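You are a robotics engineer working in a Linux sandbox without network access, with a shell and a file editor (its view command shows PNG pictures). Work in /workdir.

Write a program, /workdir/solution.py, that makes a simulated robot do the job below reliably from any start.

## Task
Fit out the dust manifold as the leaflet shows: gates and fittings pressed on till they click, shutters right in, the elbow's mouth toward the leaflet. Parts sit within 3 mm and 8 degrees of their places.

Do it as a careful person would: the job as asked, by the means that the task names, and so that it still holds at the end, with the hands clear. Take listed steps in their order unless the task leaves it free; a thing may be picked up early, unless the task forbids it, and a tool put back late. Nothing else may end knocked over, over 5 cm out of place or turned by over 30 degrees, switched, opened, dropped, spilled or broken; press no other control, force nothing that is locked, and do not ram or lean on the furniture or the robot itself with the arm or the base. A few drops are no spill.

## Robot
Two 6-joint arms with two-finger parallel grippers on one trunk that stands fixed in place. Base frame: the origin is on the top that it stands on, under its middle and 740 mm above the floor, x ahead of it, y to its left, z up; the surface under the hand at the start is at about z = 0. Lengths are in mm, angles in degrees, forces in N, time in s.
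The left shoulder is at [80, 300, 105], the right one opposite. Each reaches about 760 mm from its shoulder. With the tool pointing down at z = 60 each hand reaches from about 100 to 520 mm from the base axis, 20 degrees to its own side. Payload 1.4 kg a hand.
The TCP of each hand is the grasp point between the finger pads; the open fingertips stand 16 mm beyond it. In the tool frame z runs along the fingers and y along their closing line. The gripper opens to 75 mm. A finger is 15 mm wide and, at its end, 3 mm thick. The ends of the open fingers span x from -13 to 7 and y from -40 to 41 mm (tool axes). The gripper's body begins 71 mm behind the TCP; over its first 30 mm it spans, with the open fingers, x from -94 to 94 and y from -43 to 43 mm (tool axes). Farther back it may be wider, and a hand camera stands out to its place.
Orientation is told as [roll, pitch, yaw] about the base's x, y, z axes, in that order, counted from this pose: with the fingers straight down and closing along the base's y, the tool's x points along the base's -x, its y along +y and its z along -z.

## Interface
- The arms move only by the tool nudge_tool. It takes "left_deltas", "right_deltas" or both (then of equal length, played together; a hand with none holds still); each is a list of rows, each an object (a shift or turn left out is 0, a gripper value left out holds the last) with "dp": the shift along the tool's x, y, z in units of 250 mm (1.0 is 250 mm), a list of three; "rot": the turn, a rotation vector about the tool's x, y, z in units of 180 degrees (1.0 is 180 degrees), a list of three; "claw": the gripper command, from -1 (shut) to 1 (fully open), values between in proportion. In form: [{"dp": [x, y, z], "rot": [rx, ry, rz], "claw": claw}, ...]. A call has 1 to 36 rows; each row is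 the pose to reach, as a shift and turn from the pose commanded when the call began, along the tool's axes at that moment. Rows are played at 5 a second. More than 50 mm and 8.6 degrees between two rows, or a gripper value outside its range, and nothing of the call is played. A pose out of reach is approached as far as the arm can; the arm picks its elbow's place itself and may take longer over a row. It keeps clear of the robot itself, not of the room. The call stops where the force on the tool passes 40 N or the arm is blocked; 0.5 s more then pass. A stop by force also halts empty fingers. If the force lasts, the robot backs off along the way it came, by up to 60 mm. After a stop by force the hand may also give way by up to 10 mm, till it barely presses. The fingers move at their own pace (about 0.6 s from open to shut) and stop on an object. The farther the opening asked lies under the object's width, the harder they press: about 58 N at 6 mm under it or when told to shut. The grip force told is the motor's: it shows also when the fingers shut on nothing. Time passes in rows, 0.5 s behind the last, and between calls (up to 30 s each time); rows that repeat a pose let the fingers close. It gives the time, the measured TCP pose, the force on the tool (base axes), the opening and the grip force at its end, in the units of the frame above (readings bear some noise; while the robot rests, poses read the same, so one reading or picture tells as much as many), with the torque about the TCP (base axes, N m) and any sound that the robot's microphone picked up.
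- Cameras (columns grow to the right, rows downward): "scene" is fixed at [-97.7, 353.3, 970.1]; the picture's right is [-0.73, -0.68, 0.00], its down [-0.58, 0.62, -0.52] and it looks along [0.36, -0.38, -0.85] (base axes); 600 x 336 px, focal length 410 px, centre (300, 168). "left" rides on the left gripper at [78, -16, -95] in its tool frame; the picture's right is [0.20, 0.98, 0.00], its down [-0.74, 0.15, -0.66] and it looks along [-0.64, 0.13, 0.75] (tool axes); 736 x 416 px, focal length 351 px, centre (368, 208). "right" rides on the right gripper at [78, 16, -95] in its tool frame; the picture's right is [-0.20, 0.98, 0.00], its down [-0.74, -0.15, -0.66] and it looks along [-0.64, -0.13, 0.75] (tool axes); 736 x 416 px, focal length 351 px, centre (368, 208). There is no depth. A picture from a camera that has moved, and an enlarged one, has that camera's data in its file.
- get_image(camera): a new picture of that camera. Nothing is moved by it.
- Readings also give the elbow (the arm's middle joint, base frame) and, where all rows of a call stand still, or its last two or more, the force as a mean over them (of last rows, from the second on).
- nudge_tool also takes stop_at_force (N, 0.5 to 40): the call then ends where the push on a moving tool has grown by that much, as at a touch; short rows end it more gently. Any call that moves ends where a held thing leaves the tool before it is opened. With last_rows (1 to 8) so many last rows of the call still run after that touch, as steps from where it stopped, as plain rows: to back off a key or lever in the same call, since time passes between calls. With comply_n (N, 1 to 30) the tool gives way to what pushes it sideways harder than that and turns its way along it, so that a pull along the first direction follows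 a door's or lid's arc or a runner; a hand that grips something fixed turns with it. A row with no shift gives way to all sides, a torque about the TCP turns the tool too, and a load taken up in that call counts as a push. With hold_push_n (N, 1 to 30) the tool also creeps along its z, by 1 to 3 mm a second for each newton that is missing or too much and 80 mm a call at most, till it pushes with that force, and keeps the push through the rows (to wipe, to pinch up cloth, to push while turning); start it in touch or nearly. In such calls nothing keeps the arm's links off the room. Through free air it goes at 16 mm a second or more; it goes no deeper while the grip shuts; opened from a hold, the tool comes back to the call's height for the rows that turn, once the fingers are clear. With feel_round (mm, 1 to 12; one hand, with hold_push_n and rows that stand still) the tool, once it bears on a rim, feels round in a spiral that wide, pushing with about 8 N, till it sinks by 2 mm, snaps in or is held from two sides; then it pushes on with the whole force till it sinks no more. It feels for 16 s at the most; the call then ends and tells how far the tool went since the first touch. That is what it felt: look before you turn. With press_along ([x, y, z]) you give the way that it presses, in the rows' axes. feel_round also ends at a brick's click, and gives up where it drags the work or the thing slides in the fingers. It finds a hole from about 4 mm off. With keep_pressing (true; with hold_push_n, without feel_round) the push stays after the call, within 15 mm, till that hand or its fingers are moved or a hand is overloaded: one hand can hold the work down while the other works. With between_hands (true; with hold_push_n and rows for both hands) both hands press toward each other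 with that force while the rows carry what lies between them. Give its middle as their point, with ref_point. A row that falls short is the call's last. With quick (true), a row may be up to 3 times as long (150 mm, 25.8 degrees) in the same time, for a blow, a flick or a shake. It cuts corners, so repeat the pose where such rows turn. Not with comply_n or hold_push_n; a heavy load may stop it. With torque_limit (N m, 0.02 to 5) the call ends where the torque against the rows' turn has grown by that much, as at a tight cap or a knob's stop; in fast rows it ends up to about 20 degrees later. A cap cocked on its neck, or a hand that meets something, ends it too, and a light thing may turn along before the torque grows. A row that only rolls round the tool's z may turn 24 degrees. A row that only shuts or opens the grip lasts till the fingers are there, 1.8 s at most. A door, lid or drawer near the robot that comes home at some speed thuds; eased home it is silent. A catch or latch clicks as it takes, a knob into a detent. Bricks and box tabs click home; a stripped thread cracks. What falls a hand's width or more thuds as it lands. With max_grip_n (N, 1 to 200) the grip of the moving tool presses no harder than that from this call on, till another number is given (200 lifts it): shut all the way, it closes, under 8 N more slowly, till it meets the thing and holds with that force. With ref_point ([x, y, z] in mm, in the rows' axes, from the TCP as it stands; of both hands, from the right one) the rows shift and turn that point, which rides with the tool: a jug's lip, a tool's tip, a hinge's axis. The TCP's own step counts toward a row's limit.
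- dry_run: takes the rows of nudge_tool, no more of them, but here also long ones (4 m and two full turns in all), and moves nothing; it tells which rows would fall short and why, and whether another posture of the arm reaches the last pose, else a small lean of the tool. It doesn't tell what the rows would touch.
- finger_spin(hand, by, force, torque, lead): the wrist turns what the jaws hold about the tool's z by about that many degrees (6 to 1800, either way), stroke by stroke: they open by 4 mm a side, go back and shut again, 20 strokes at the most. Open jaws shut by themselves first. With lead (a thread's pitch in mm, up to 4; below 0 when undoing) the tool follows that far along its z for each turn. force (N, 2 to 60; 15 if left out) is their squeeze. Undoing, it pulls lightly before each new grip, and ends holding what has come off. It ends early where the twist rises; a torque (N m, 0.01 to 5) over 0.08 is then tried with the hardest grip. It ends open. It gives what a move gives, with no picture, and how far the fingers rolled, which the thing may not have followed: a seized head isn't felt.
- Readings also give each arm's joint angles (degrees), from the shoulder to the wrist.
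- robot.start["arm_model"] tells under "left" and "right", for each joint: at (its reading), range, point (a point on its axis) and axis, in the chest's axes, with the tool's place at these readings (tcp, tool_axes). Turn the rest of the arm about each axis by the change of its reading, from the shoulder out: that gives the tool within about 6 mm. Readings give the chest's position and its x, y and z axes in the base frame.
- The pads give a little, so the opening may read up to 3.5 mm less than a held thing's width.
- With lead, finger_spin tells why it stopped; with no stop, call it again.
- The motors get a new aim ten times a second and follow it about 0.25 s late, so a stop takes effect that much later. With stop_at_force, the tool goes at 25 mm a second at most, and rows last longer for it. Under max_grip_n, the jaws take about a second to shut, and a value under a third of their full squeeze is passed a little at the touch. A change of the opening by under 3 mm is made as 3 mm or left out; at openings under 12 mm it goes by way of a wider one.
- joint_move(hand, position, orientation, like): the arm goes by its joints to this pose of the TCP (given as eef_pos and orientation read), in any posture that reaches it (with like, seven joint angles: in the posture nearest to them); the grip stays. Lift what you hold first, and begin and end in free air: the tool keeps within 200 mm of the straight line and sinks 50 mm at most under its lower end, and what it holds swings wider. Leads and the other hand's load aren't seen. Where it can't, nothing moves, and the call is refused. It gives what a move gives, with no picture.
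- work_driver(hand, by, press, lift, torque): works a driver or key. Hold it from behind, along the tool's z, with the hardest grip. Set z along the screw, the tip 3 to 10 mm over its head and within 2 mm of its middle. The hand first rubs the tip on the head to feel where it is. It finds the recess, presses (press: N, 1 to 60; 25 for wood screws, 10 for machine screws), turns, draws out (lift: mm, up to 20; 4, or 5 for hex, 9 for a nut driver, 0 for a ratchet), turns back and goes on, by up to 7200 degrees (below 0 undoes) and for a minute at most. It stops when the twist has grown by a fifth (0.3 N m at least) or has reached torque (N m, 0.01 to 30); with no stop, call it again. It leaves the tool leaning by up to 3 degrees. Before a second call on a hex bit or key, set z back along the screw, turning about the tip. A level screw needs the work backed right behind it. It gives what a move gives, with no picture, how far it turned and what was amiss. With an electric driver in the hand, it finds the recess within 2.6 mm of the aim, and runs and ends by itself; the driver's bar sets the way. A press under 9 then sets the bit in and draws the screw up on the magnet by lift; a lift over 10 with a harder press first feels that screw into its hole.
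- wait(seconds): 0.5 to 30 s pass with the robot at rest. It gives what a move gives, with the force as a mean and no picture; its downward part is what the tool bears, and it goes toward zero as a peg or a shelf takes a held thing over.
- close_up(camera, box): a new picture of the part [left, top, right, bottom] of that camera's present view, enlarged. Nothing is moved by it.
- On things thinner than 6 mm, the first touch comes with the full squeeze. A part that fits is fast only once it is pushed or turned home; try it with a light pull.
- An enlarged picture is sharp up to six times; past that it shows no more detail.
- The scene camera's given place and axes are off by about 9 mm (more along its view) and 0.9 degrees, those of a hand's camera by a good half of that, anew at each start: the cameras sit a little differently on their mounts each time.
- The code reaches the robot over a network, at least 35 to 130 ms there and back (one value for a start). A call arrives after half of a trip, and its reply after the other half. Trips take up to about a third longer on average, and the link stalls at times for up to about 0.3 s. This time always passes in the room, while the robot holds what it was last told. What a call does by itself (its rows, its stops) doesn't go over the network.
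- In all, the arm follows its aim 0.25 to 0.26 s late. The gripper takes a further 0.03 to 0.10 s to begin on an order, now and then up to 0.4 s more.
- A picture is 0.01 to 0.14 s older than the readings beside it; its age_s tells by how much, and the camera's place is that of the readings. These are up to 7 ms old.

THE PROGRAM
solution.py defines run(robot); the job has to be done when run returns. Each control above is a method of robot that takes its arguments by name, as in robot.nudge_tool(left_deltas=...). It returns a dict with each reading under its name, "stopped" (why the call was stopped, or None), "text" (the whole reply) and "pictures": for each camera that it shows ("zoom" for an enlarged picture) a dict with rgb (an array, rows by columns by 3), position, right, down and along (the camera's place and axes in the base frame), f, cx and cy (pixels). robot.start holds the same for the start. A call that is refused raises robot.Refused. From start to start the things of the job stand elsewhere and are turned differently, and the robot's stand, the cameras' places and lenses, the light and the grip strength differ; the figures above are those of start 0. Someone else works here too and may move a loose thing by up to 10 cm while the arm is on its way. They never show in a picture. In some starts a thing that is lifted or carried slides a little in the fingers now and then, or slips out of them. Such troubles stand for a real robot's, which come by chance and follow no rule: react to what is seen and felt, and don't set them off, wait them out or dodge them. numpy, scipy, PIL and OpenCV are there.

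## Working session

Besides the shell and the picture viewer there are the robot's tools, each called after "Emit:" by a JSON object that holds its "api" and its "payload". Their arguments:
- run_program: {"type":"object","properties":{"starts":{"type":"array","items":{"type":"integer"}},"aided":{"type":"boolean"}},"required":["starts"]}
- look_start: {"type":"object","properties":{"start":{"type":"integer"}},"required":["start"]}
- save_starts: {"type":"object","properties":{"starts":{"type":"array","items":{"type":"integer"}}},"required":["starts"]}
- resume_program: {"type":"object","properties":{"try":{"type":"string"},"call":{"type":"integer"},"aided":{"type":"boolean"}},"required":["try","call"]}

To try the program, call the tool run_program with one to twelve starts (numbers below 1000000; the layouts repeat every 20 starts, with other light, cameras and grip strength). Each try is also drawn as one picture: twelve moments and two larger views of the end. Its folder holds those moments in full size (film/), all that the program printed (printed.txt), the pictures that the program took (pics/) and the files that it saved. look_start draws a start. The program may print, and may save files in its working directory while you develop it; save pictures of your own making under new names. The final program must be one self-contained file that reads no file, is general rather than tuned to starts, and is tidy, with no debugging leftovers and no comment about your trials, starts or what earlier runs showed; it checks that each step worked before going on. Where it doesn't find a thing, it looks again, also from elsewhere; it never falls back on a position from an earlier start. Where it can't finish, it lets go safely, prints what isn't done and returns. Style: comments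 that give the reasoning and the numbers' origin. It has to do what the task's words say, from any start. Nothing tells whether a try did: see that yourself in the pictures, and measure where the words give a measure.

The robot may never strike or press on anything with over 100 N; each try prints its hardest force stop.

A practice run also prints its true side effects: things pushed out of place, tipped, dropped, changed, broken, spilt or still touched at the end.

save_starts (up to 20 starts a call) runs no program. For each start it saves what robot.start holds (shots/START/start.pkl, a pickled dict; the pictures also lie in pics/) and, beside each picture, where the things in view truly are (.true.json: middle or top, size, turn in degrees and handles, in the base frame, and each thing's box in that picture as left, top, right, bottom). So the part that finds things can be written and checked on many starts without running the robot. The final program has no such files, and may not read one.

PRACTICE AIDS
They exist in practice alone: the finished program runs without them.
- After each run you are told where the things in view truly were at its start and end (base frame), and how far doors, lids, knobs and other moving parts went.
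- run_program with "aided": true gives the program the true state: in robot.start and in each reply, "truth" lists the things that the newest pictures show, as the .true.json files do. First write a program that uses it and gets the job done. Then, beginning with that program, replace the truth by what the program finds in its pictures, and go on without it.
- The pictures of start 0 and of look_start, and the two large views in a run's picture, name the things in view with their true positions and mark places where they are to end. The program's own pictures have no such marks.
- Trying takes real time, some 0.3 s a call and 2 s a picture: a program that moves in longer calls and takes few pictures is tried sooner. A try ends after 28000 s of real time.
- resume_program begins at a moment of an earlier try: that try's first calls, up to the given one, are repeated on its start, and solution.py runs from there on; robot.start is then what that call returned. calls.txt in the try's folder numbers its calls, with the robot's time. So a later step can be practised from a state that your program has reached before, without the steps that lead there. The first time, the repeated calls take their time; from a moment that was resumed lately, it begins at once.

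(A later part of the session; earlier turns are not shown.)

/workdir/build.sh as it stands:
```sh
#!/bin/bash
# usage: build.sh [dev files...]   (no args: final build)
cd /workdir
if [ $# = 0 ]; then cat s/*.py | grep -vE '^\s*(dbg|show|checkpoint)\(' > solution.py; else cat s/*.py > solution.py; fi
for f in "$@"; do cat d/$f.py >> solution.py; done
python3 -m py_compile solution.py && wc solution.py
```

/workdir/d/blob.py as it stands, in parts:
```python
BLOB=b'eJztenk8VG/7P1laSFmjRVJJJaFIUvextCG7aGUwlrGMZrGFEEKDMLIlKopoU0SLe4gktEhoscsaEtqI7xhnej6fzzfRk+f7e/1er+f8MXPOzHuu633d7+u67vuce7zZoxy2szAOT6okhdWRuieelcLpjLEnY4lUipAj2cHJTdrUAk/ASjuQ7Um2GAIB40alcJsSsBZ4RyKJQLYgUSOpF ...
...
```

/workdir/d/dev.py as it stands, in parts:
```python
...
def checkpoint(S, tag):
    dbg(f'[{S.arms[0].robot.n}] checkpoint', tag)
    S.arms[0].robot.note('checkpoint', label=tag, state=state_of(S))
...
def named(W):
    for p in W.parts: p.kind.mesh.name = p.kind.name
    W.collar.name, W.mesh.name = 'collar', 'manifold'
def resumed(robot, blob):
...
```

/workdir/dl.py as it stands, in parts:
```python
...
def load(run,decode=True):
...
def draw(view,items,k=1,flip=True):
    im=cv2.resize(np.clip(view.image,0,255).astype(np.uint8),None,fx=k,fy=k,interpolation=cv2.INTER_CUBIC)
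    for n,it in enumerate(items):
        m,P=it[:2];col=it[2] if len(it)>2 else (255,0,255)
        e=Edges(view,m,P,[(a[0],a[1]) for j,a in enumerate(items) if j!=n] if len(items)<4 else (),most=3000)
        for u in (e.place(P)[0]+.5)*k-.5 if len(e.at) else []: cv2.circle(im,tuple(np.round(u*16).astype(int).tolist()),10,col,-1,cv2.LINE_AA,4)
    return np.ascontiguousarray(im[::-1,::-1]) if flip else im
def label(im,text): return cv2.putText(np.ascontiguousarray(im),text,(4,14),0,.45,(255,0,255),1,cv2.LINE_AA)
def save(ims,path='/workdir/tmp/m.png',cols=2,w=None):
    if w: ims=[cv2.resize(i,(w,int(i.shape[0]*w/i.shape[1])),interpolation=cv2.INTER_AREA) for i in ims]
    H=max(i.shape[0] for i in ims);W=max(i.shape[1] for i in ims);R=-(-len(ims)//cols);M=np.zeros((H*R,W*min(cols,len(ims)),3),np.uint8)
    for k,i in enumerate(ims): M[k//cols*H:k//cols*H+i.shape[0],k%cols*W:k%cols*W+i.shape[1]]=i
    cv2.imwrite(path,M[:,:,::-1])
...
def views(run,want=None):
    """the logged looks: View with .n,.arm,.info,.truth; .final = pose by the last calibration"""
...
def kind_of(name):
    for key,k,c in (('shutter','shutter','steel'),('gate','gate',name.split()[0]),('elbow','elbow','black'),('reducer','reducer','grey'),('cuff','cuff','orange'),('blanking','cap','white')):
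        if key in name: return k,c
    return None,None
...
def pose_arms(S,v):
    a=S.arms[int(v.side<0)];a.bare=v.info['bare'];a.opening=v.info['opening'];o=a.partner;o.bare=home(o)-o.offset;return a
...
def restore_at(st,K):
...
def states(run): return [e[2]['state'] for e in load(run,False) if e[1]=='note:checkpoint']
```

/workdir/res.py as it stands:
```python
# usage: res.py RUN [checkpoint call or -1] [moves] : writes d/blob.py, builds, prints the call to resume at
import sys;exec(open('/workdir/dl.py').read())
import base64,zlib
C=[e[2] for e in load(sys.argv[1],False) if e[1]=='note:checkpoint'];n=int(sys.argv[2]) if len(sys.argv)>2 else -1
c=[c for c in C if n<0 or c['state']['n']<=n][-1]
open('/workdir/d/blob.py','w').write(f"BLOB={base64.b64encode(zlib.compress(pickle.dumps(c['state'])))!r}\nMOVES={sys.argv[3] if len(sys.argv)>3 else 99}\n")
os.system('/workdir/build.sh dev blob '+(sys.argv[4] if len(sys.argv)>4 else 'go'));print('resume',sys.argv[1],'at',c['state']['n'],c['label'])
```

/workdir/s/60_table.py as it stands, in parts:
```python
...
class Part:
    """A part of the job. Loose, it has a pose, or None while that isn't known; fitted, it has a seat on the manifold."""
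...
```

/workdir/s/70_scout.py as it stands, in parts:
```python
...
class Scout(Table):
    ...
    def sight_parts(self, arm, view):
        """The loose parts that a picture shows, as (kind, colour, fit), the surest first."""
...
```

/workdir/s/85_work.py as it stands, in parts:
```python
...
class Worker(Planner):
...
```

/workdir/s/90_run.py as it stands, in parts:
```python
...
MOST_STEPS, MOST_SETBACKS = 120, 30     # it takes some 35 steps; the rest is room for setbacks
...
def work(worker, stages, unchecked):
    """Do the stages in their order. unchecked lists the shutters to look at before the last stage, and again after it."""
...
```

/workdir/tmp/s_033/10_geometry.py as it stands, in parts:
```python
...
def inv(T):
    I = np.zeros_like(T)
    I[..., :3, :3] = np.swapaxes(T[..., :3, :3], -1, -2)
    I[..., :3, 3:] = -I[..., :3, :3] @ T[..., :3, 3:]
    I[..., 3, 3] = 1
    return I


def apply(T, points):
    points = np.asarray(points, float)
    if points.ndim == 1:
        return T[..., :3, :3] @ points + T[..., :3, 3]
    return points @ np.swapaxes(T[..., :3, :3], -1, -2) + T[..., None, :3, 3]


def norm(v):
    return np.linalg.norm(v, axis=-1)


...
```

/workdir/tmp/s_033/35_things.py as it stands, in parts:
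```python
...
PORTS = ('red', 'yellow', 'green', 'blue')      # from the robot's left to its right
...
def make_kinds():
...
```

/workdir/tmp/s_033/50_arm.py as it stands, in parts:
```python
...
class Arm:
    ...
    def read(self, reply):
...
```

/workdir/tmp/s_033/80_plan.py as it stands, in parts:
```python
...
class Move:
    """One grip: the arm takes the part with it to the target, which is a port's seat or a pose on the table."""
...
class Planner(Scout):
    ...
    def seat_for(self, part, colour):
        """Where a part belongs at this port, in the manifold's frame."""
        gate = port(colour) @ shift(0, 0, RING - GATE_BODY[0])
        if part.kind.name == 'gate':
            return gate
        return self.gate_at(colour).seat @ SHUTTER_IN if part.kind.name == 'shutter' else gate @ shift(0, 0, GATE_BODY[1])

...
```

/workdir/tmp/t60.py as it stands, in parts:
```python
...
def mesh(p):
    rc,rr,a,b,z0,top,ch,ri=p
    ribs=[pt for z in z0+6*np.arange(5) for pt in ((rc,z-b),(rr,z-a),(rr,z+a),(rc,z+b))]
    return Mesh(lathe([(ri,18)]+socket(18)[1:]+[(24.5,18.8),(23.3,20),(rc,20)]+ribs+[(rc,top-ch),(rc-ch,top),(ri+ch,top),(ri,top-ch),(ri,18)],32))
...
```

```bash
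cd /workdir && cat s/35_things.py | sed -n 60,196p; cat s/47_parts.py
```

```text
def grips(width, centre, turns, leans, frame=np.eye(4), tips=None, past=8, fits=False):
    """Tool poses in a part's frame: (pose, width of what is gripped, lean, fit to put the part in by).

    The fingers close along y turned by each of turns, and lean from straight down toward x. Their
    tips reach so far past the centre, which is raised, if tips is given, till they end at that height.
    """
    found = []
    for lean in leans:
        s, c = np.sin(np.radians(lean)), np.cos(np.radians(lean))
        z = centre[2] if tips is None else tips + past * c + max(8 * s, -3 * s)
        found += [(frame @ shift(centre[0], centre[1], z) @ rz(a) @ ry(-lean) @ DOWN @ shift(1, 0, past - 16), width, lean, fits)
                  for a in turns]
    return found


class Kind:
    """One kind of part: how it looks, what room it takes, how it can lie, and how it can be gripped.

    It is laid out in one of its rests, and a fall may leave it in one of its upsets too. Its
    lookalikes are turns of it that only a close look tells apart.
    """

    def __init__(self, name, mesh, solids, rests, holds, upsets=(), lookalikes=(UPRIGHT,), is_round=False, rock=12):
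        self.name, self.mesh, self.solids, self.is_round, self.lookalikes = name, mesh, solids, is_round, np.array(lookalikes)
        self.laid_out, self.upsets = [self.on_table(R) for R in rests], [self.on_table(R) for R in upsets]
        self.rests = []
        for turned, R in itertools.product(lookalikes, self.laid_out + self.upsets):
            if all((R @ turned)[2, :3] @ rest[2, :3] < 0.99 for rest in self.rests):
                self.rests.append(self.on_table(R @ turned))
        spaced = np.unique(np.floor(mesh.at / 9), axis=0, return_index=True)[1]
        self.balls = np.c_[mesh.at[spaced], np.zeros(len(spaced))]
        holds = [hold for hold in holds if self.can_reach(*hold[:2])]
        self.grip, self.width, self.lean, self.fits = (np.array(column) for column in zip(*holds))
        self.hands = np.array([[carried(grip, gripper_balls(side, opening_for(width))) for grip, width, _, _ in holds] for side in (1, -1)])
        self.scraping = (self.hands[0, ..., 2].min(1) < 1) & (self.grip[:, 2, 2] < -0.68)      # the fingertips are on the table
        # A hand that has turned a part over would lie too flat to reach the table. So it lets go with the
        # part tipped on its rim by rock degrees, well short of its balance, and the part settles by itself.
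        self.tipped = [np.array([self.tip(rest, (rest @ grip)[:3, 2], rock) for grip in self.grip]) for rest in self.rests]
        self.can_take = [self.over_table(rest, UPRIGHT) for rest in range(len(self.rests))]
        self.can_put = [self.over_table(rest, tipped) for rest, tipped in enumerate(self.tipped)]

    def on_table(self, R):
        """The part's pose when it is turned by R and put on the table with its middle over the origin."""
        x, y, _ = apply(R, self.mesh.middle)
        return shift(-x, -y, -apply(R, self.mesh.corners)[:, 2].min()) @ R

    def tip(self, rest, fingers, degrees):
        """The change of a part's pose that steepens fingers which lie flatter than 43 degrees."""
        if fingers[2] < -0.68:
            return UPRIGHT
        way = unit(fingers * (1, 1, 0))
        tipping, corners = np.r_[0, 0, 0, -way[1], way[0], 0] * degrees, apply(rest, self.mesh.corners)
        rim = corners[np.argmin(apply(twist(tipping, np.zeros(3)), corners)[:, 2])]
        return inv(rest) @ shift(0, 0, -rim[2]) @ twist(tipping, rim) @ rest

    def over_table(self, rest, tipped):
        """For each arm and grip, whether the fingers close about level and the hand stays off the table."""
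        heights = apply(self.rests[rest] @ tipped, self.hands[..., :3])[..., 2] - self.hands[..., 3] - 8 * (self.hands[..., 3] > 0)
        level = np.abs(self.grip[:, :3, 1] @ self.rests[rest][2, :3]) < 0.48
        return level & (heights.min(2) > np.where(self.scraping & (rest == 0), -3, 3))

    def rest_of(self, pose):
        return int(np.argmax([rest[2, :3] @ pose[2, :3] for rest in self.rests]))

    def can_reach(self, grip, width):
        """Whether the open fingers get to a grip, and can shut there, without meeting the part elsewhere."""
        way = grip @ shift(0, 0, -np.array([0, 10, 25, 45]))
        return (clearance(self.solids, carried(way, gripper_balls(1, opening_for(width)))).min() > 1
                and clearance(self.solids, carried(grip, gripper_balls(1, width))).min() > -1.5)


def opening_for(width):
    return min(75.0, width + 20)


ALL_ROUND, SQUARE = range(0, 360, 15), (0, 90, 180, 270)


def both_ways(*leans):
    return sorted({way * lean for lean in leans for way in (1, -1)})


def either_way_up(height):
    return [UPRIGHT, shift(0, 0, height) @ rx(180) @ shift(0, 0, -height)]


def make_kinds():
    leans, over = (-40, -32, -22, -12, 0, 12, 22, 30, 37, 45), both_ways(*range(50, 180, 8))
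    collar = grips(49, (0, 0, 0), ALL_ROUND, leans, tips=4.5, fits=True)
    body = (0, 0, np.mean(GATE_BODY))
    gate = Kind('gate', gate_mesh(), [box(-30, 30, -28, 28, *GATE_BODY), drum(20, 0, GATE_TOP)], [UPRIGHT],
                grips(56, (0, 0, 0), [0], leans, tips=12, fits=True)
                + grips(GATE_COLLAR, (0, 0, 0), ALL_ROUND, leans, tips=GATE_BODY[1] + 2.5)
                + grips(56, body, (0, 180), over + both_ways(10, 26, 42)) + grips(60, body, (90, 270), over + both_ways(10, 26, 42)),
                upsets=[ry(56.5), rx(62), ry(90), rx(90)], lookalikes=[rz(a) @ way for way in either_way_up(body[2]) for a in SQUARE])
    # A shutter on its back is stood on its tip till it leans over, and falls flat; its balance is at 86 degrees.
    shutter = Kind('shutter', Mesh(block(0, 76, -23, 23, 0, 4), block(0, 12, -12.8, 12.8, 4, 20)),
                   [box(0, 76, -23, 23, 0, 4), box(0, 12, -12.8, 12.8, 4, 20)], [UPRIGHT],
                   grips(25.6, (6, 0, 0), [0], leans, tips=9, fits=True) + grips(25.6, (6, 0, 0), [180], leans, tips=9)
                   + grips(12, (6, 0, 0), (90, 270), leans, tips=8) + grips(46, (42, 0, 0), (0, 180), (-22, -10, 0, 10, 22), tips=-1)
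                   + grips(46, (64, 0, 0), (0, 180), (-40, -30, -15, 0, 15, 30, 40), tips=-1)
                   + grips(46, (19, 0, 2), (0, 180), both_ways(*range(118, 180, 4)), past=5), upsets=[ry(166)], rock=72)
    cap = Kind('cap', Mesh(lathe(socket(18) + [(24.5, 22.8), (23.3, 24), (0, 24)])), [drum(24.5, 0, 24)], [UPRIGHT],
               collar + grips(49, (0, 0, 14), (0, 180), over, past=4) + grips(49, (0, 0, 9), (0, 180), over, past=4),
               upsets=[ry(90)], lookalikes=either_way_up(12), is_round=True, rock=18)
    ribs = [(r, z + rise) for z in np.arange(25.5, 50, 6) for r, rise in ((22, -1.6), (23.7, -0.8), (23.7, 0.8), (22, 1.6))]
    cuff_profile = [(18.2, 18)] + socket(18)[1:] + [(24.5, 18.8), (23.3, 20), (22, 20)] + ribs + rim(18.2, 22, 54) + [(18.2, 18)]
    cuff = Kind('cuff', Mesh(lathe(cuff_profile, 32)), [drum(24.5, 0, 20), drum(23.4, 0, 54)], [UPRIGHT],
                collar + grips(47, (0, 0, 42), range(0, 360, 30), leans)
                + grips(47, (0, 0, 36), (0, 180), over) + grips(49, (0, 0, 12), (0, 180), over),
                upsets=[ry(91)], lookalikes=either_way_up(27), is_round=True, rock=18)
    reducer_profile = socket(18) + [(24.5, 20), (14, 42.4), (14, 62), (11, 62), (11, 42), (0, 42)]
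    # Askew by the cone's 25 degrees, one pad lies flat on the cone and the other takes the foot's rim.
    askew = [hold for way in (25, -25) for roll in (-17, -9, 0, 9, 17) for hold in
             grips(53, (0, 0, 0), [0], (135, 142, 146, 150), frame=shift(0, 0, 13) @ rz(roll) @ rx(way), past=3)]
    reducer = Kind('reducer', Mesh(lathe(reducer_profile)), [drum(24.5, 0, 22), drum(22, 22, 29), drum(18.5, 29, 37), drum(14, 37, 62)],
                   [UPRIGHT, ry(104)],
                   collar + grips(28, (0, 0, 53), (0, 180), both_ways(58, 66, 74, 82, 92, 104, 120, 135, 150), past=6)
                   + grips(49, (0, 0, 11), (-20, 0, 20, 160, 180, 200), both_ways(56, 65, 77, 90, 104, 120, 135, 143, 150, 157), past=5)
                   + grips(62, (0, 31, 0), (0, 180), both_ways(0, 15, 30, 42, 50), frame=rz(-90) @ rx(90), past=4) + askew,
                   is_round=True, rock=22)
    leg = shift(0, 0, ELBOW_AXIS) @ ry(90)
    elbow_solids = [drum(24.5, 0, 20)] + placed(leg, [drum(22.5, 28, ELBOW_MOUTH)])
    for a in range(9, 90, 18):
        elbow_solids += placed(elbow_bend(a), [drum(22.5, -7, 7)])
    sideways = both_ways(52, 56, 60, 64, 68, 76, 88, 99, 110, 122, 133, 143)
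    # A fall may leave the elbow on the back of its bend, mouths up, and rolled more or less to either side.
    on_back = [ry(-tilt) @ rz(way * roll) for tilt, roll in ((123, 17), (113, 49), (126, 61)) for way in (1, -1)]
    elbow = Kind('elbow', elbow_mesh(), elbow_solids, [UPRIGHT, rx(-99) @ rz(-11), rx(99) @ rz(11)],
                 grips(49, (0, 0, 0), (-30, -15, 0, 15, 30, 180), leans, tips=4.5, fits=True)
                 + grips(66.2, (11, 0, 33), (90, 270), sideways) + grips(49, (0, 0, 9), (90, 270), sideways)
                 + grips(45, (0, 0, 36), (90, 270), sideways, frame=leg)
                 + grips(49, (0, 0, 9), (20, 51, 129, 160, 200, 231, 309, 340), both_ways(76, 88, 99, 110, 122, 133, 143, 155)), upsets=on_back)
    return {kind.name: kind for kind in (gate, shutter, cap, cuff, reducer, elbow)}


# ---------------------------------------------------------------------------------------------
# Finding loose parts: first by colour and shape, then by their edges.

class Tints:
    """A view's colours as logarithms, counted from the table's; that cancels the light and the colour cast."""

    def __init__(self, view, table):
        r, g, b = cv2.split(np.log(view.image + 6))
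        layers = np.dstack([(r + g + b) / 3, r - g, b - g])
        self.light, red, blue = cv2.split(layers - np.median(view.lookup(layers, table), axis=0))
        # The wood is yellowish, so all that is white, grey or black comes out about 0.2 bluer.
        plain = (np.abs(blue - red - 0.235) < 0.165) & (blue > -0.02)
        self.masks = {'red': (red > 0.35) & (blue > -0.25), 'orange': (red > 0.35) & (blue < -0.33),
                      'yellow': (np.abs(red - 0.12) < 0.23) & (blue < -0.35), 'green': (red < -0.2) & (blue < -0.08),
                      'blue': (blue - red > 0.42) & (blue > 0.25), 'white': plain, 'steel': plain, 'grey': plain,
                      'black': (plain & (self.light < -0.3)) | ((np.hypot(red, blue) < 0.3) & (self.light < -0.8))}


LIGHTNESS = {'black': (-3, -0.5), 'grey': (-0.95, 0.15), 'white': (-0.3, 2), 'steel': (-0.7, 2)}     # against the table
CELL = 2.5                                      # mm; shapes are compared at this grain


def seeds(view, mask):
    """Pixels that lie deep inside patches of the mask, at least a part's width apart."""
    mask = cv2.morphologyEx(mask.astype(np.uint8), cv2.MORPH_CLOSE, np.ones((5, 5), np.uint8))
    depth, found = cv2.distanceTransform(mask, cv2.DIST_L2, 3), []
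    for _ in range(16):
        _, deepest, _, uv = cv2.minMaxLoc(depth)
        if deepest < 5:
            break
        point = view.on_level(np.array([uv], float), 20)[0]
        scale = view.f / max(apply(inv(view.pose), point)[2], 60)
        cv2.circle(depth, uv, int(max(42 * scale, deepest)), 0, -1)
        if 8 < deepest / scale < 48:
            found.append(np.array(uv, float))
    return found


def shape_matches(view, evidence, uv, kind, rests):
    """(overlap, pose) for each way that the kind can lie in these rests near this pixel, the best first.

    evidence is 1 where the picture has the part's colour, -1 where it hasn't, and 0 where that is unknown.
    """
    step = CELL * view.f / apply(inv(view.pose), view.on_level(uv[None], 20)[0])[2]
    patch = cv2.warpAffine(cv2.GaussianBlur(evidence, (0, 0), step / 2.5), np.c_[np.eye(2) * step, uv - 44 * step], (89, 89),
                           flags=cv2.INTER_LINEAR | cv2.WARP_INVERSE_MAP)
    found = []
    for rest in rests:
        height = apply(rest, kind.mesh.middle)[2]
        x, y, _ = view.on_level(uv[None], height)[0]
        for yaw in [0] if kind.is_round and abs(rest[2, 2]) > 0.99 else range(0, 360, 12):
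            cells = np.round((view.project(apply(shift(x, y, 0) @ rz(yaw) @ rest, kind.mesh.at)) - uv) / step) + 31
            shape = np.zeros((63, 63), np.uint8)
            shape[tuple(np.clip(cells, 0, 62).astype(int).T[::-1])] = 1
            shape = cv2.morphologyEx(shape, cv2.MORPH_CLOSE, np.ones((3, 3), np.uint8))
            shape = cv2.dilate(shape, np.ones((3, 3), np.uint8))
            cv2.drawContours(shape, cv2.findContours(shape, cv2.RETR_EXTERNAL, cv2.CHAIN_APPROX_NONE)[0], -1, 1, -1)
            inside = cv2.erode(shape, np.ones((5, 5), np.uint8))
            fringe = cv2.morphologyEx(shape, cv2.MORPH_GRADIENT, np.ones((3, 3), np.uint8))
            kernel = (inside / max(inside.sum(), 1) - fringe / max(fringe.sum(), 1)).astype(np.float32) / 2
            _, overlap, _, at = cv2.minMaxLoc(cv2.matchTemplate(patch, kernel, cv2.TM_CCORR))
            there = view.on_level((uv + (np.array(at) - 13) * step)[None], height)[0]
            found.append((overlap, shift(there[0], there[1], 0) @ rz(yaw) @ rest))
    return sorted(found, key=lambda match: -match[0])


def is_alike(kind, A, B, mm, degrees):
    """Whether two poses of a part are nearly the same; a round part may be turned about its axis."""
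    change = between(A, B, kind.mesh.middle)
    angle = np.degrees(np.arccos(np.clip(A[:3, 2] @ B[:3, 2], -1, 1))) if kind.is_round else norm(change[3:])
    return norm(change[:3]) < mm and angle < degrees


def lookalike(kind, A, B, mm, degrees):
    """Pose A or one of its lookalikes, whichever is nearly B; None if none is."""
    return next((P for P in A @ kind.lookalikes if is_alike(kind, P, B, mm, degrees)), None)


def identify(view, tints, evidence, uv, kind, colour, rests):
    """The best fit of this kind of part near the pixel, with its merit; None if nothing like it is there."""
    matches, guesses = shape_matches(view, evidence, uv, kind, rests), []
    for overlap, pose in matches:
        if overlap > max(0.5, matches[0][0] - 0.15) and not any(is_alike(kind, pose, other, 99, 40) for _, other in guesses):
            guesses.append((overlap, pose))
    best, (darkest, lightest) = None, LIGHTNESS.get(colour, (-9, 9))
    for overlap, pose in guesses[:5]:
        corners = view.project(apply(pose, kind.mesh.corners))
        spots = corners + np.linspace(0.3, 1, 8)[:, None, None] * (corners.mean(0) - corners)
        if darkest < np.percentile(view.lookup(tints.light, spots), 60) < lightest:
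            fit = best_fit(view, kind.mesh, pose, (5, 5, 2.5, 1.2, 1.2, 10), (3, 2, 1.3, 0.9, 0.6, 0.45), hops=1)
            fit.merit = 2 * overlap * fit.quality
            if fit.count and (best is None or fit.merit > best.merit):
                best = fit
    return best


def slot_lines(view, pose):
    """The contrast of level lines on a gate's side at -x, or None where the view doesn't show that side well."""
    z, y = np.meshgrid(np.arange(SLOT - 6, SLOT + 6, 0.25), np.arange(-20.0, 21))
    uv = view.project(apply(pose, np.c_[np.full(y.size, -30), y.ravel(), z.ravel()])).reshape(y.shape + (2,))
    shown = view.shows(uv).all(1)
    if shown.sum() < 15 or unit(apply(inv(pose), view.pose[:3, 3]) - (-30, 0, SLOT))[0] > -0.4:
        return None
    profile = np.log(cv2.remap(view.image, uv[shown].astype(np.float32), None, cv2.INTER_LINEAR).max(2).mean(0) + 6)
    return np.ptp(profile - np.polyval(np.polyfit(z[0], profile, 1), z[0]))
```

```bash
cd /workdir && wc -l runs/034_start105/calls.txt; grep -n -i "left the tool\|snap" runs/034_start105/calls.txt | cut -c1-170 | tail -20; sed -n 700,704p runs/034_start105/calls.txt | cut -c1-200; ./build.sh dev full >/dev/null; cp tmp/solution_034.py solution.py
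```

```text
2482 runs/034_start105/calls.txt
700 1533.0 s nudge_tool
701 1536.7 s nudge_tool
702 1538.4 s nudge_tool
703 1538.5 s close_up
704 1541.3 s nudge_tool
```

View /workdir/runs/034_start105/film.png

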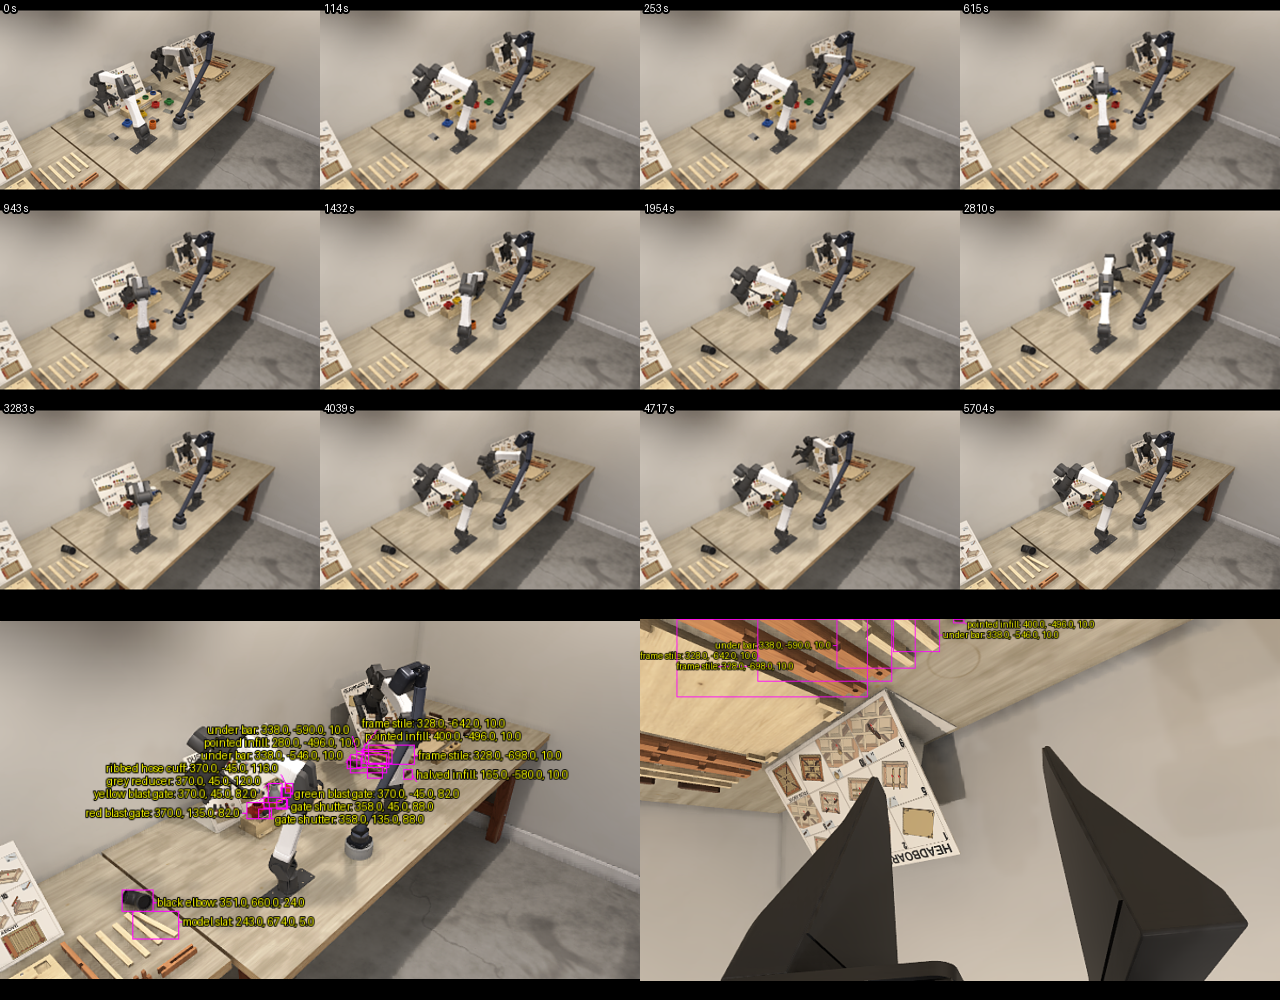

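```bash
cd /workdir && awk '$2>1800 && $2<2000' runs/034_start105/calls.txt | grep -v nudge | tr '\n' ';'; cat > d/calonly.py <<'E'
_run = run
def run(robot):
    global _robot, MOST_STEPS
    _robot = robot = Rec(robot); MOST_STEPS = 1
    global stand_down
    stand_down = lambda W: checkpoint(W, 'end')
    _run(robot)
_winit = Worker.__init__
def _winit2(self, *a): _winit(self, *a); named(self)
Worker.__init__ = _winit2
E
./build.sh dev calonly
```

```text
834 1810.9 s close_up;838 1823.8 s joint_move;840 1827.0 s joint_move;843 1835.2 s get_image;846 1840.5 s get_image;849 1849.3 s get_image;853 1859.7 s get_image;857 1869.4 s get_image;860 1874.9 s get_image;864 1884.3 s get_image;869 1896.8 s get_image;873 1907.5 s get_image;879 1921.1 s get_image;883 1931.6 s get_image;889 1945.5 s get_image;892 1948.8 s get_image;898 1962.7 s get_image;904 1978.1 s get_image;909 1990.0 s get_image;911 1993.0 s get_image;914 1999.6 s get_image;  2327  16601 128315 solution.py
```

Emit:
{"api": "run_program", "payload": {"starts": [105], "aided": true}}

```text
start 105: the program ran to its end; ended at 90 s after 43 calls; force stops 0; side effects: none; picture: runs/035_start105/film.png
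truly, at the start (base frame, mm): gate shutter middle [178.0, 68.0, 10.0], turned -89.0 degrees; gate shutter middle [168.0, -83.0, 10.0], turned -79.0 degrees; gate shutter middle [257.0, 385.0, 10.0], turned -95.0 degrees; gate shutter middle [6.0, -153.0, 10.0], turned -143.0 degrees; red blast gate middle [281.0, -65.0, 25.0], turned 127.0 degrees; black elbow middle [567.0, 355.0, 23.0], turned 100.0 degrees; yellow blast gate middle [275.0, 95.0, 25.0], turned 72.0 degrees; grey reducer middle [498.0, -214.0, 21.0], turned 36.0 degrees; green blast gate middle [228.0, -167.0, 25.0], turned 177.0 degrees; ribbed hose cuff middle [129.0, 140.0, 27.0], turned 171.0 degrees; blue blast gate middle [274.0, 242.0, 25.0], turned -170.0 degrees; blanking cap middle [277.0, -423.0, 12.0], turned 111.0 degrees; pointed infill middle [400.0, -496.0, 10.0], turned 0.0 degrees; pointed infill middle [280.0, -496.0, 10.0], turned 0.0 degrees; leaflet middle [552.0, 55.0, 133.0], turned -90.0 degrees; under bar middle [338.0, -546.0, 10.0], turned 0.0 degrees
truly, at the end (base frame, mm): gate shutter middle [178.0, 68.0, 10.0], turned -89.0 degrees; gate shutter middle [168.0, -83.0, 10.0], turned -79.0 degrees; gate shutter middle [257.0, 385.0, 10.0], turned -95.0 degrees; gate shutter middle [6.0, -153.0, 10.0], turned -143.0 degrees; red blast gate middle [281.0, -65.0, 25.0], turned 127.0 degrees; black elbow middle [567.0, 355.0, 23.0], turned 100.0 degrees; yellow blast gate middle [275.0, 95.0, 25.0], turned 72.0 degrees; grey reducer middle [498.0, -214.0, 21.0], turned 36.0 degrees; green blast gate middle [228.0, -167.0, 25.0], turned 177.0 degrees; ribbed hose cuff middle [129.0, 140.0, 27.0], turned 171.0 degrees; blue blast gate middle [274.0, 242.0, 25.0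], turned -170.0 degrees; blanking cap middle [277.0, -423.0, 12.0], turned 111.0 degrees; leaflet middle [552.0, 55.0, 133.0], turned -90.0 degrees; model slat middle [246.0, 659.0, 5.0], turned 0.0 degrees; model slat middle [254.0, 706.0, 5.0], turned 0.0 degrees; model slat middle [242.0, 753.0, 5.0], turned 0.0 degrees
Not done: 1 red gate not fitted; 1 yellow gate not fitted; 1 green gate not fitted; 1 blue gate not fitted; 4 steel shutter not fitted; 1 black elbow not fitted; 1 grey reducer not fitted; 1 orange cuff not fitted; 1 white cap not fitted; the shutter at the red port was not seen to be right in; the shutter at the yellow port was not seen to be right in; the shutter at the green port was not seen to be right in; the shutter at the blue port was not seen to be right in.
```

```bash
cd /workdir && cat > d/fetch.py <<'E'
def run(robot):
    global _robot
    _robot = robot = Rec(robot); W, stages = resumed(robot, BLOB); named(W)
    for a in W.arms:
        a.aim = None; a.read(robot.start)
    for p, colour in list(zip(stages[0], PORTS)) + list(zip(stages[1], PORTS)):
        p.move = Move(p, W.arms[0], 0, None, None, colour, 0); p.seat = W.seat_for(p, colour)
    stages[2][0].upset = True
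    unchecked = list(PORTS)
    try: work(W, stages, unchecked)
    except (Hopeless, Setback) as e: print('Giving up', e)
    stand_down(W)
    print('done', [str(p) for p in W.parts if not p.fitted], unchecked, robot.n)
E
python3 res.py 035_start105 -1 99 fetch
```

```text
  2332  16641 135957 solution.py
resume 035_start105 at 43 end
```

Emit:
{"api": "resume_program", "payload": {"try": "034_start105", "call": 842, "aided": true}}

```text
start 105: the program ran to its end; ended at 7305 s after 2200 calls; force stops 0; side effects: none; picture: runs/036_start105/film.png
truly, at the start (base frame, mm): gate shutter middle [178.0, 68.0, 10.0], turned -89.0 degrees; gate shutter middle [168.0, -83.0, 10.0], turned -79.0 degrees; gate shutter middle [257.0, 385.0, 10.0], turned -95.0 degrees; gate shutter middle [6.0, -153.0, 10.0], turned -143.0 degrees; red blast gate middle [281.0, -65.0, 25.0], turned 127.0 degrees; black elbow middle [567.0, 355.0, 23.0], turned 100.0 degrees; yellow blast gate middle [275.0, 95.0, 25.0], turned 72.0 degrees; grey reducer middle [498.0, -214.0, 21.0], turned 36.0 degrees; green blast gate middle [228.0, -167.0, 25.0], turned 177.0 degrees; ribbed hose cuff middle [129.0, 140.0, 27.0], turned 171.0 degrees; blue blast gate middle [274.0, 242.0, 25.0], turned -170.0 degrees; blanking cap middle [277.0, -423.0, 12.0], turned 111.0 degrees; pointed infill middle [400.0, -496.0, 10.0], turned 0.0 degrees; pointed infill middle [280.0, -496.0, 10.0], turned 0.0 degrees; leaflet middle [552.0, 55.0, 133.0], turned -90.0 degrees; under bar middle [338.0, -546.0, 10.0], turned 0.0 degrees
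truly, at the end (base frame, mm): gate shutter middle [358.0, 135.0, 88.0], turned -90.0 degrees; gate shutter middle [357.0, 45.0, 89.0], turned -89.0 degrees; red blast gate middle [370.0, 135.0, 82.0], turned -90.0 degrees; black elbow middle [380.0, 135.0, 126.0], turned -89.0 degrees; yellow blast gate middle [370.0, 45.0, 83.0], turned -89.0 degrees; grey reducer middle [370.0, 45.0, 121.0], turned 127.0 degrees; green blast gate middle [370.0, -45.0, 83.0], turned -85.0 degrees; ribbed hose cuff middle [370.0, -45.0, 117.0], turned 149.0 degrees; pointed infill middle [280.0, -496.0, 10.0], turned 0.0 degrees; under bar middle [338.0, -546.0, 10.0], turned 0.0 degrees; pointed infill middle [400.0, -496.0, 10.0], turned 0.0 degrees; under bar middle [338.0, -590.0, 10.0], turned 0.0 degrees; halved infill middle [165.0, -580.0, 10.0], turned -90.0 degrees; frame stile middle [328.0, -642.0, 10.0], turned 0.0 degrees; model slat middle [243.0, 674.0, 5.0], turned 10.0 degrees; frame stile middle [328.0, -698.0, 10.0], turned 0.0 degrees
Setback: the black elbow is not found.
Setback: the black elbow cannot be made out in the hand.
Setback: the left arm was stopped: stopped in row 1 (left hand): the held thing left the tool; the commanded pose is now the measured one.
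  [347] heard: thud, thud
Setback: the left arm was stopped: stopped in row 6 (left hand): the held thing left the tool; the commanded pose is now the measured one.
Setback: the grey reducer is not where it was.
Setback: the grey reducer is not found.
Setback: it cannot be made out which way round the white cap lies.
Setback: the grey reducer is not found.
Setback: the grey reducer is not found.
Setback: the grey reducer is not found.
Setback: the grey reducer is not found.
Setback: it cannot be made out which way round the white cap lies.
  [1055] heard: pop
Setback: it cannot be made out which way round the white cap lies.
The blue gate has come off.
Setback: it cannot be made out which way round the blue gate lies.
Setback: the blue gate is not found.
  [1242] heard: pop
Setback: the blue gate is not found.
The green gate has come off.
Setback: it cannot be made out which way round the green gate lies.
Setback: the green gate is not found.
Setback: the green gate is not found.
Setback: the green gate is not found.
Setback: the green gate is not found.
Setback: the green gate is not found.
Setback: the green gate is not found.
Setback: the green gate is not found.
Setback: the green gate is not found.
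Setback: the green gate is not found.
Setback: the green gate is not found.
Setback: the green gate is not found.
Setback: the green gate is not found.
Setback: the green gate is not found.
Setback: the green gate is not found.
Giving up there were too many setbacks
done ['green gate', 'blue gate', 'grey reducer', 'orange cuff', 'white cap'] ['red', 'yellow', 'green', 'blue'] 2243
```

```bash
cd /workdir && cp tmp/solution_034.py solution.py; grep -n "==\|SETBACK\|slot\|refind\|in hand" runs/036_start105/debug.txt | cut -c1-220 | head -80
```

```text
2:[90] SETBACK the black elbow is not found
4:== black elbow left lean -143 width 49.0 to None [187.51 117.12  27.53  99.17 -10.86 156.41] from [294.64 666.06  33.05 120.69 -35.48  66.09]
5:[163] refind black elbow [ 0.41  5.17  1.57  1.67 -0.68  0.47] 0.59 0.45 378 [105, 106]
6:[165] refind black elbow [ 0.71  0.03  0.37  0.02 -0.11 -0.14] 0.58 0.50 366 [116, 115, 116]
10:[172] in hand [-0.19 -1.34  0.08  3.39 -7.88 -0.66] 0.69 0.61 354 139 48.6
11:[178] in hand [-0.11  0.03  0.22  0.18 -0.45  0.22] 0.66 0.61 361 138 48.6
13:[188] refind black elbow [ 0.92  6.12 11.22  1.03  1.01  3.58] 0.62 0.51 366 [105, 106]
15:== black elbow left lean 60 width 66.2 to None [238.63  30.43   0.     0.     0.     5.65] from [189.21 128.52  24.84  99.53  -7.97 163.25]
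16:[259] refind black elbow [ 1.11 -0.78  4.09  0.43  1.04 -2.59] 0.65 0.61 252 [110, 111, 110]
19:[265] refind black elbow [ 0.9   0.08  0.22  0.54  0.39 -0.23] 0.68 0.63 235 [101, 101, 101]
22:[270] in hand [ 0.11 -0.04 -0.01 -0.71  0.2  -0.43] 0.72 0.69 166 75 66.0
23:[275] in hand [-9.32 -0.52 -4.19  0.04  1.33  0.1 ] 0.10 0.16 151 -1 62.7
24:[275] SETBACK the black elbow cannot be made out in the hand
25:[276] SETBACK the left arm was stopped: stopped in row 1 (left hand): the held thing left the tool; the commanded pose is now the measured one
27:== black elbow left lean 22 width 49.0 to red [376.85 147.11  89.1    0.     0.     1.82] from [206.69  49.1    1.55  -0.39   1.56  -6.98]
28:[338] refind black elbow [-1.17  0.41 -0.3  -0.2  -1.57 -0.11] 0.73 0.61 246 [111, 111]
29:[340] refind black elbow [-0.41 -0.63 -0.02 -0.11 -0.17 -0.14] 0.67 0.61 243 [106, 106]
32:[345] in hand [-0.95  0.   -1.47 -0.23  0.32  0.22] 0.78 0.72 171 78 48.3
33:[347] SETBACK the left arm was stopped: stopped in row 6 (left hand): the held thing left the tool; the commanded pose is now the measured one
35:== black elbow right lean 60 width 66.2 to None [ 202.5   101.86    0.      0.      0.   -139.85] from [ 104.97 -103.03   28.46   99.6    -9.87   50.06]
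36:[413] refind black elbow [-1.38 10.31  0.85 -0.04  0.13  0.32] 0.65 0.64 250 [116, 115]
39:[419] refind black elbow [ 1.36  0.45 -0.38 -0.2  -0.4  -0.14] 0.68 0.67 238 [109, 109, 109]
42:[424] in hand [-0.19 -0.26 -0.01 -0.52 -0.04 -0.48] 0.74 0.72 158 75 66.0
43:[428] in hand [ 0.05  0.03 -0.25 -0.26 -0.27 -0.24] 0.77 0.72 158 76 66.0
45:[436] refind black elbow [ 0.95 -1.89 -0.49 -0.15 -0.03  2.31] 0.58 0.55 246 [108, 107]
47:== black elbow left lean 30 width 49.0 to red [376.85 147.11  89.1    0.     0.     1.82] from [ 202.47  105.04   -0.36    0.16    0.98 -132.3 ]
48:[507] refind black elbow [-0.06 -6.69  1.02 -1.66  1.04  0.73] 0.70 0.54 250 [99, 99]
49:[509] refind black elbow [-0.41 -1.01  0.51  0.36 -0.14 -0.54] 0.71 0.59 244 [113, 113]
52:[514] in hand [ 0.58  0.13 -0.59 -0.23  0.27 -0.18] 0.80 0.73 175 81 48.3
53:[518] in hand [-0.03  0.03  0.3   0.07 -0.05  0.03] 0.69 0.71 159 67 48.3
60:[529] in hand [-0.2   0.01  0.29 -0.05  0.07  0.  ] 0.69 0.70 169 72 48.0
68:== grey reducer right lean 142 width 53 to None [ 230.91  146.33   28.61 -180.     76.   -101.1 ] from [ 480.99 -143.52   27.66  179.65   76.61 -111.35]
69:[613] refind grey reducer [-1.78 14.73 13.53 -0.26  0.03 -0.45] 0.19 0.14 373 [-14, -1]
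70:[613] SETBACK the grey reducer is not where it was
72:[674] SETBACK the grey reducer is not found
74:[735] SETBACK it cannot be made out which way round the white cap lies
76:[792] SETBACK the grey reducer is not found
78:[861] SETBACK the grey reducer is not found
80:[917] SETBACK the grey reducer is not found
82:[977] SETBACK the grey reducer is not found
84:slot white cap [-13   0] 0.16 1041
85:slot white cap [-25 -16] 0.06 1044
86:slot white cap [-19  -9] 0.10 1047
87:slot white cap [-10  -5] 0.12 1050
88:slot white cap [-20 -11] 0.09 1053
89:[1053] SETBACK it cannot be made out which way round the white cap lies
92:[1122] SETBACK it cannot be made out which way round the white cap lies
94:[1178] SETBACK it cannot be made out which way round the blue gate lies
96:[1240] SETBACK the blue gate is not found
98:[1298] SETBACK the blue gate is not found
100:[1356] SETBACK it cannot be made out which way round the green gate lies
102:[1415] SETBACK the green gate is not found
104:[1476] SETBACK the green gate is not found
106:[1547] SETBACK the green gate is not found
108:[1610] SETBACK the green gate is not found
110:[1664] SETBACK the green gate is not found
112:[1735] SETBACK the green gate is not found
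114:[1797] SETBACK the green gate is not found
116:[1865] SETBACK the green gate is not found
118:[1931] SETBACK the green gate is not found
120:[1992] SETBACK the green gate is not found
122:[2049] SETBACK the green gate is not found
124:[2108] SETBACK the green gate is not found
126:[2173] SETBACK the green gate is not found
128:[2241] SETBACK the green gate is not found
```

View /workdir/runs/036_start105/film.png

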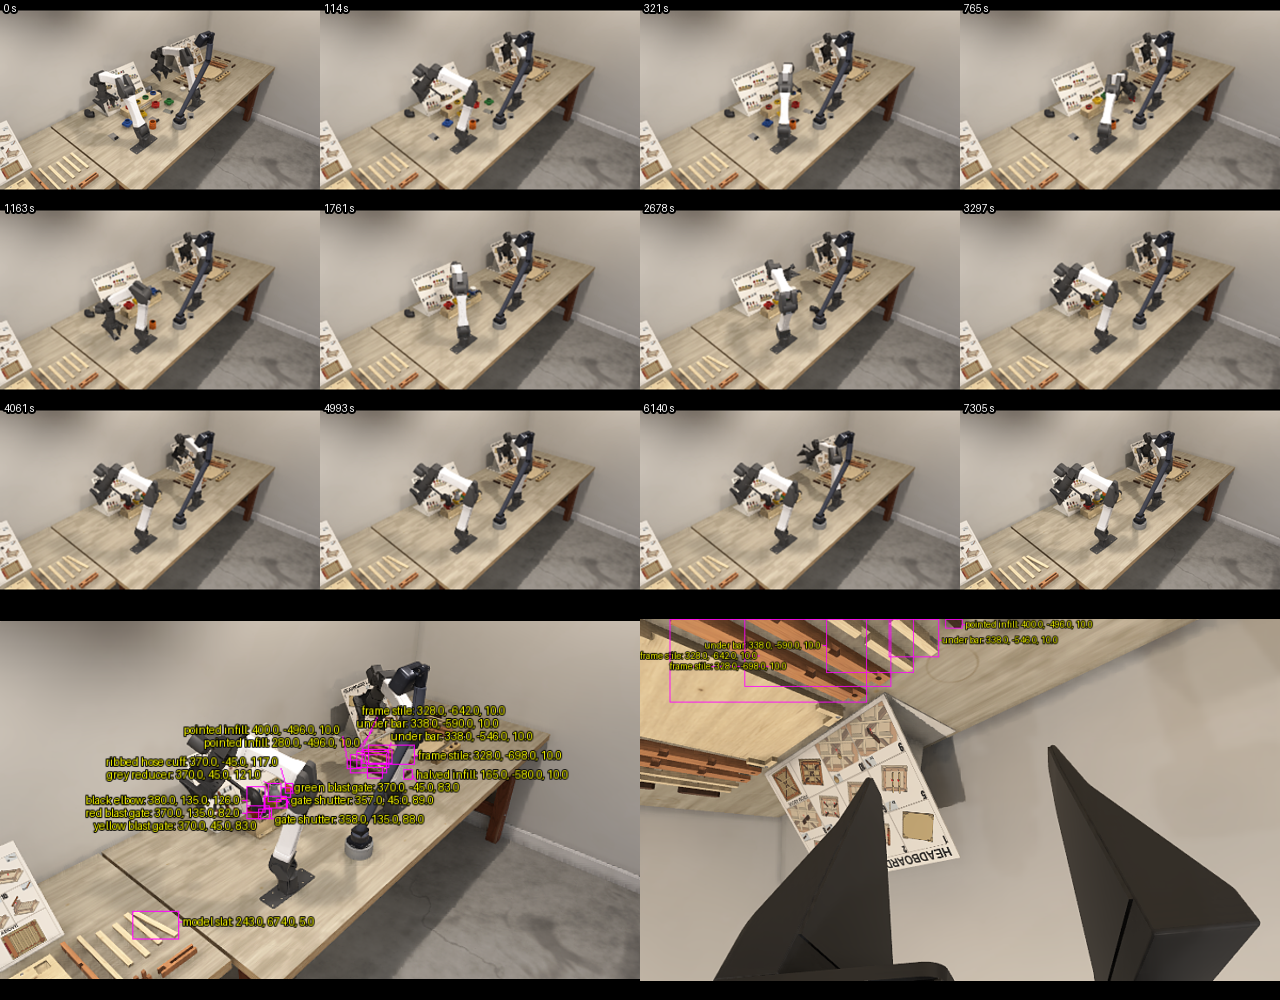

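```bash
cd /workdir && export OMP_NUM_THREADS=1 OPENBLAS_NUM_THREADS=1 && cat > tmp/t117.py <<'E'
exec(open('/workdir/dl.py').read())
K=make_kinds();tot={False:0,True:0};nv=0;ims=[]
for run in sys.argv[2:]:
    ST=states(run);L=load(run,False)
    gi={e[0] for e in L if e[1]=='get_image'}
    V=[v for v in views(run,gi) if v.n>ST[1]['n'] and v.info['part']=='None' and v.info['tool'][2,3]>110 and v.info['opening']<6]
    V=V[::max(1,len(V)//9)][:9]
    for v in V:
        st=[s for s in ST if s['n']<=v.n][-1];S=restore_at(st,K);a=pose_arms(S,v);nv+=1
        real=[(kind_of(t['name'])[1],np.array(t['centre'])) for t in v.truth if kind_of(t['name'])[0]]
        S.parts=S.parts+[Part(k,c,[]) for c,k in {p.colour:p.kind for p in S.parts}.items()]
        for mode in (False,True):
            for p in S.parts[12:]: p.upset=True;p.strayed=mode
            for k,c,f in S.sight_parts(a,v):
                m=apply(f.pose,k.mesh.middle)
                if not any(norm((m-r)[:2])<30 for cc,r in real):
                    tot[mode]+=1;print(run,v.n,mode,c,k.name,round(f.merit,2),apply(inv(S.manifold),m).round(),flush=True)
                    ims.append(label(draw(v,[(k.mesh,f.pose)]),f'{run} {v.n} {mode} {c} {f.merit:.2f}'))
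print(nv,tot)
if ims: save(ims[:12],path=sys.argv[1],cols=3,w=600)
E
(timeout 560 python3 tmp/t117.py tmp/m1.png 033_start13 033_start15 033_start36 033_start48 > tmp/o1.txt 2>&1 &) ; timeout 560 python3 tmp/t117.py tmp/m2.png 033_start76 033_start51 033_start52 033_start54 > tmp/o2.txt 2>&1; sleep 10; cat tmp/o1.txt tmp/o2.txt
```

```text
033_start13 44 False steel shutter 0.42 [117. 304.   5.]
033_start13 44 True steel shutter 0.42 [117. 304.   5.]
033_start13 46 True white cap 0.47 [-164.  -65.   25.]
033_start13 68 True steel shutter 0.46 [ 109. -220.   11.]
033_start15 57 True steel shutter 0.49 [ 108. -111.   12.]
033_start15 57 True grey reducer 0.47 [ 104. -165.   21.]
033_start15 61 True white cap 0.4 [ 90. 218.  25.]
033_start36 47 False black elbow 0.9 [ 37. 383.  24.]
033_start36 47 True black elbow 0.9 [ 37. 383.  24.]
033_start36 50 False red gate 1.06 [-88. -37.  22.]
033_start36 50 False steel shutter 0.95 [-199. -400.    8.]
033_start36 50 False steel shutter 0.88 [-216.  -95.    5.]
033_start36 50 True red gate 1.1 [-88. -37.  22.]
033_start36 50 True steel shutter 0.95 [-199. -400.    8.]
033_start36 50 True steel shutter 0.88 [-216.  -95.    5.]
033_start36 55 False green gate 1.03 [-197. -240.   25.]
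033_start36 55 False steel shutter 0.58 [-199. -390.    3.]
033_start36 55 True green gate 1.03 [-197. -240.   25.]
033_start36 55 True steel shutter 0.58 [-199. -390.    3.]
033_start36 57 False black elbow 0.91 [ 37. 383.  23.]
033_start36 57 True black elbow 0.91 [ 37. 383.  23.]
033_start36 61 False steel shutter 0.82 [-199. -398.    8.]
033_start36 61 True steel shutter 0.81 [-199. -398.    8.]
033_start36 65 False white cap 1.01 [-413. -220.   16.]
033_start36 65 True white cap 1.01 [-413. -220.   16.]
033_start36 77 False red gate 1.07 [-88. -31.  23.]
033_start36 77 False steel shutter 0.92 [-216.  -91.    8.]
033_start36 77 False green gate 0.75 [-196. -241.   25.]
033_start36 77 False grey reducer 0.66 [ 171. -374.   21.]
033_start36 77 True red gate 1.08 [-88. -31.  23.]
033_start36 77 True steel shutter 0.9 [-216.  -91.    8.]
033_start36 77 True green gate 0.75 [-196. -241.   25.]
033_start36 77 True grey reducer 0.66 [ 171. -374.   21.]
033_start76 57 False black elbow 0.81 [ 37. 379.  23.]
033_start76 57 True black elbow 0.81 [ 37. 379.  23.]
033_start76 1301 True grey reducer 0.41 [ 293. -395.   22.]
033_start51 49 False green gate 0.84 [  54. -277.   18.]
033_start51 49 False grey reducer 0.79 [ -47. -407.   16.]
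033_start51 49 True green gate 0.84 [  54. -277.   18.]
033_start51 49 True grey reducer 0.78 [ -47. -408.   16.]
033_start51 74 False black elbow 1.05 [ -9. 431.  22.]
033_start51 74 False blue gate 1.01 [  1. 267.  19.]
033_start51 74 True black elbow 1.05 [ -9. 431.  22.]
033_start51 74 True blue gate 1.01 [  1. 267.  19.]
033_start51 74 True steel shutter 0.44 [ 99. 273.   4.]
033_start51 107 False steel shutter 0.58 [-242. -375.   11.]
033_start51 107 True steel shutter 0.58 [-242. -375.   11.]
033_start51 449 False black elbow 1.0 [ -8. 430.  22.]
033_start51 449 True black elbow 1.0 [ -8. 430.  22.]
033_start51 449 True steel shutter 0.43 [102. 272.   4.]
033_start52 47 True steel shutter 0.47 [  86. -239.    4.]
033_start52 65 True white cap 0.58 [  82. -220.   25.]
33 {False: 7, True: 12}
```

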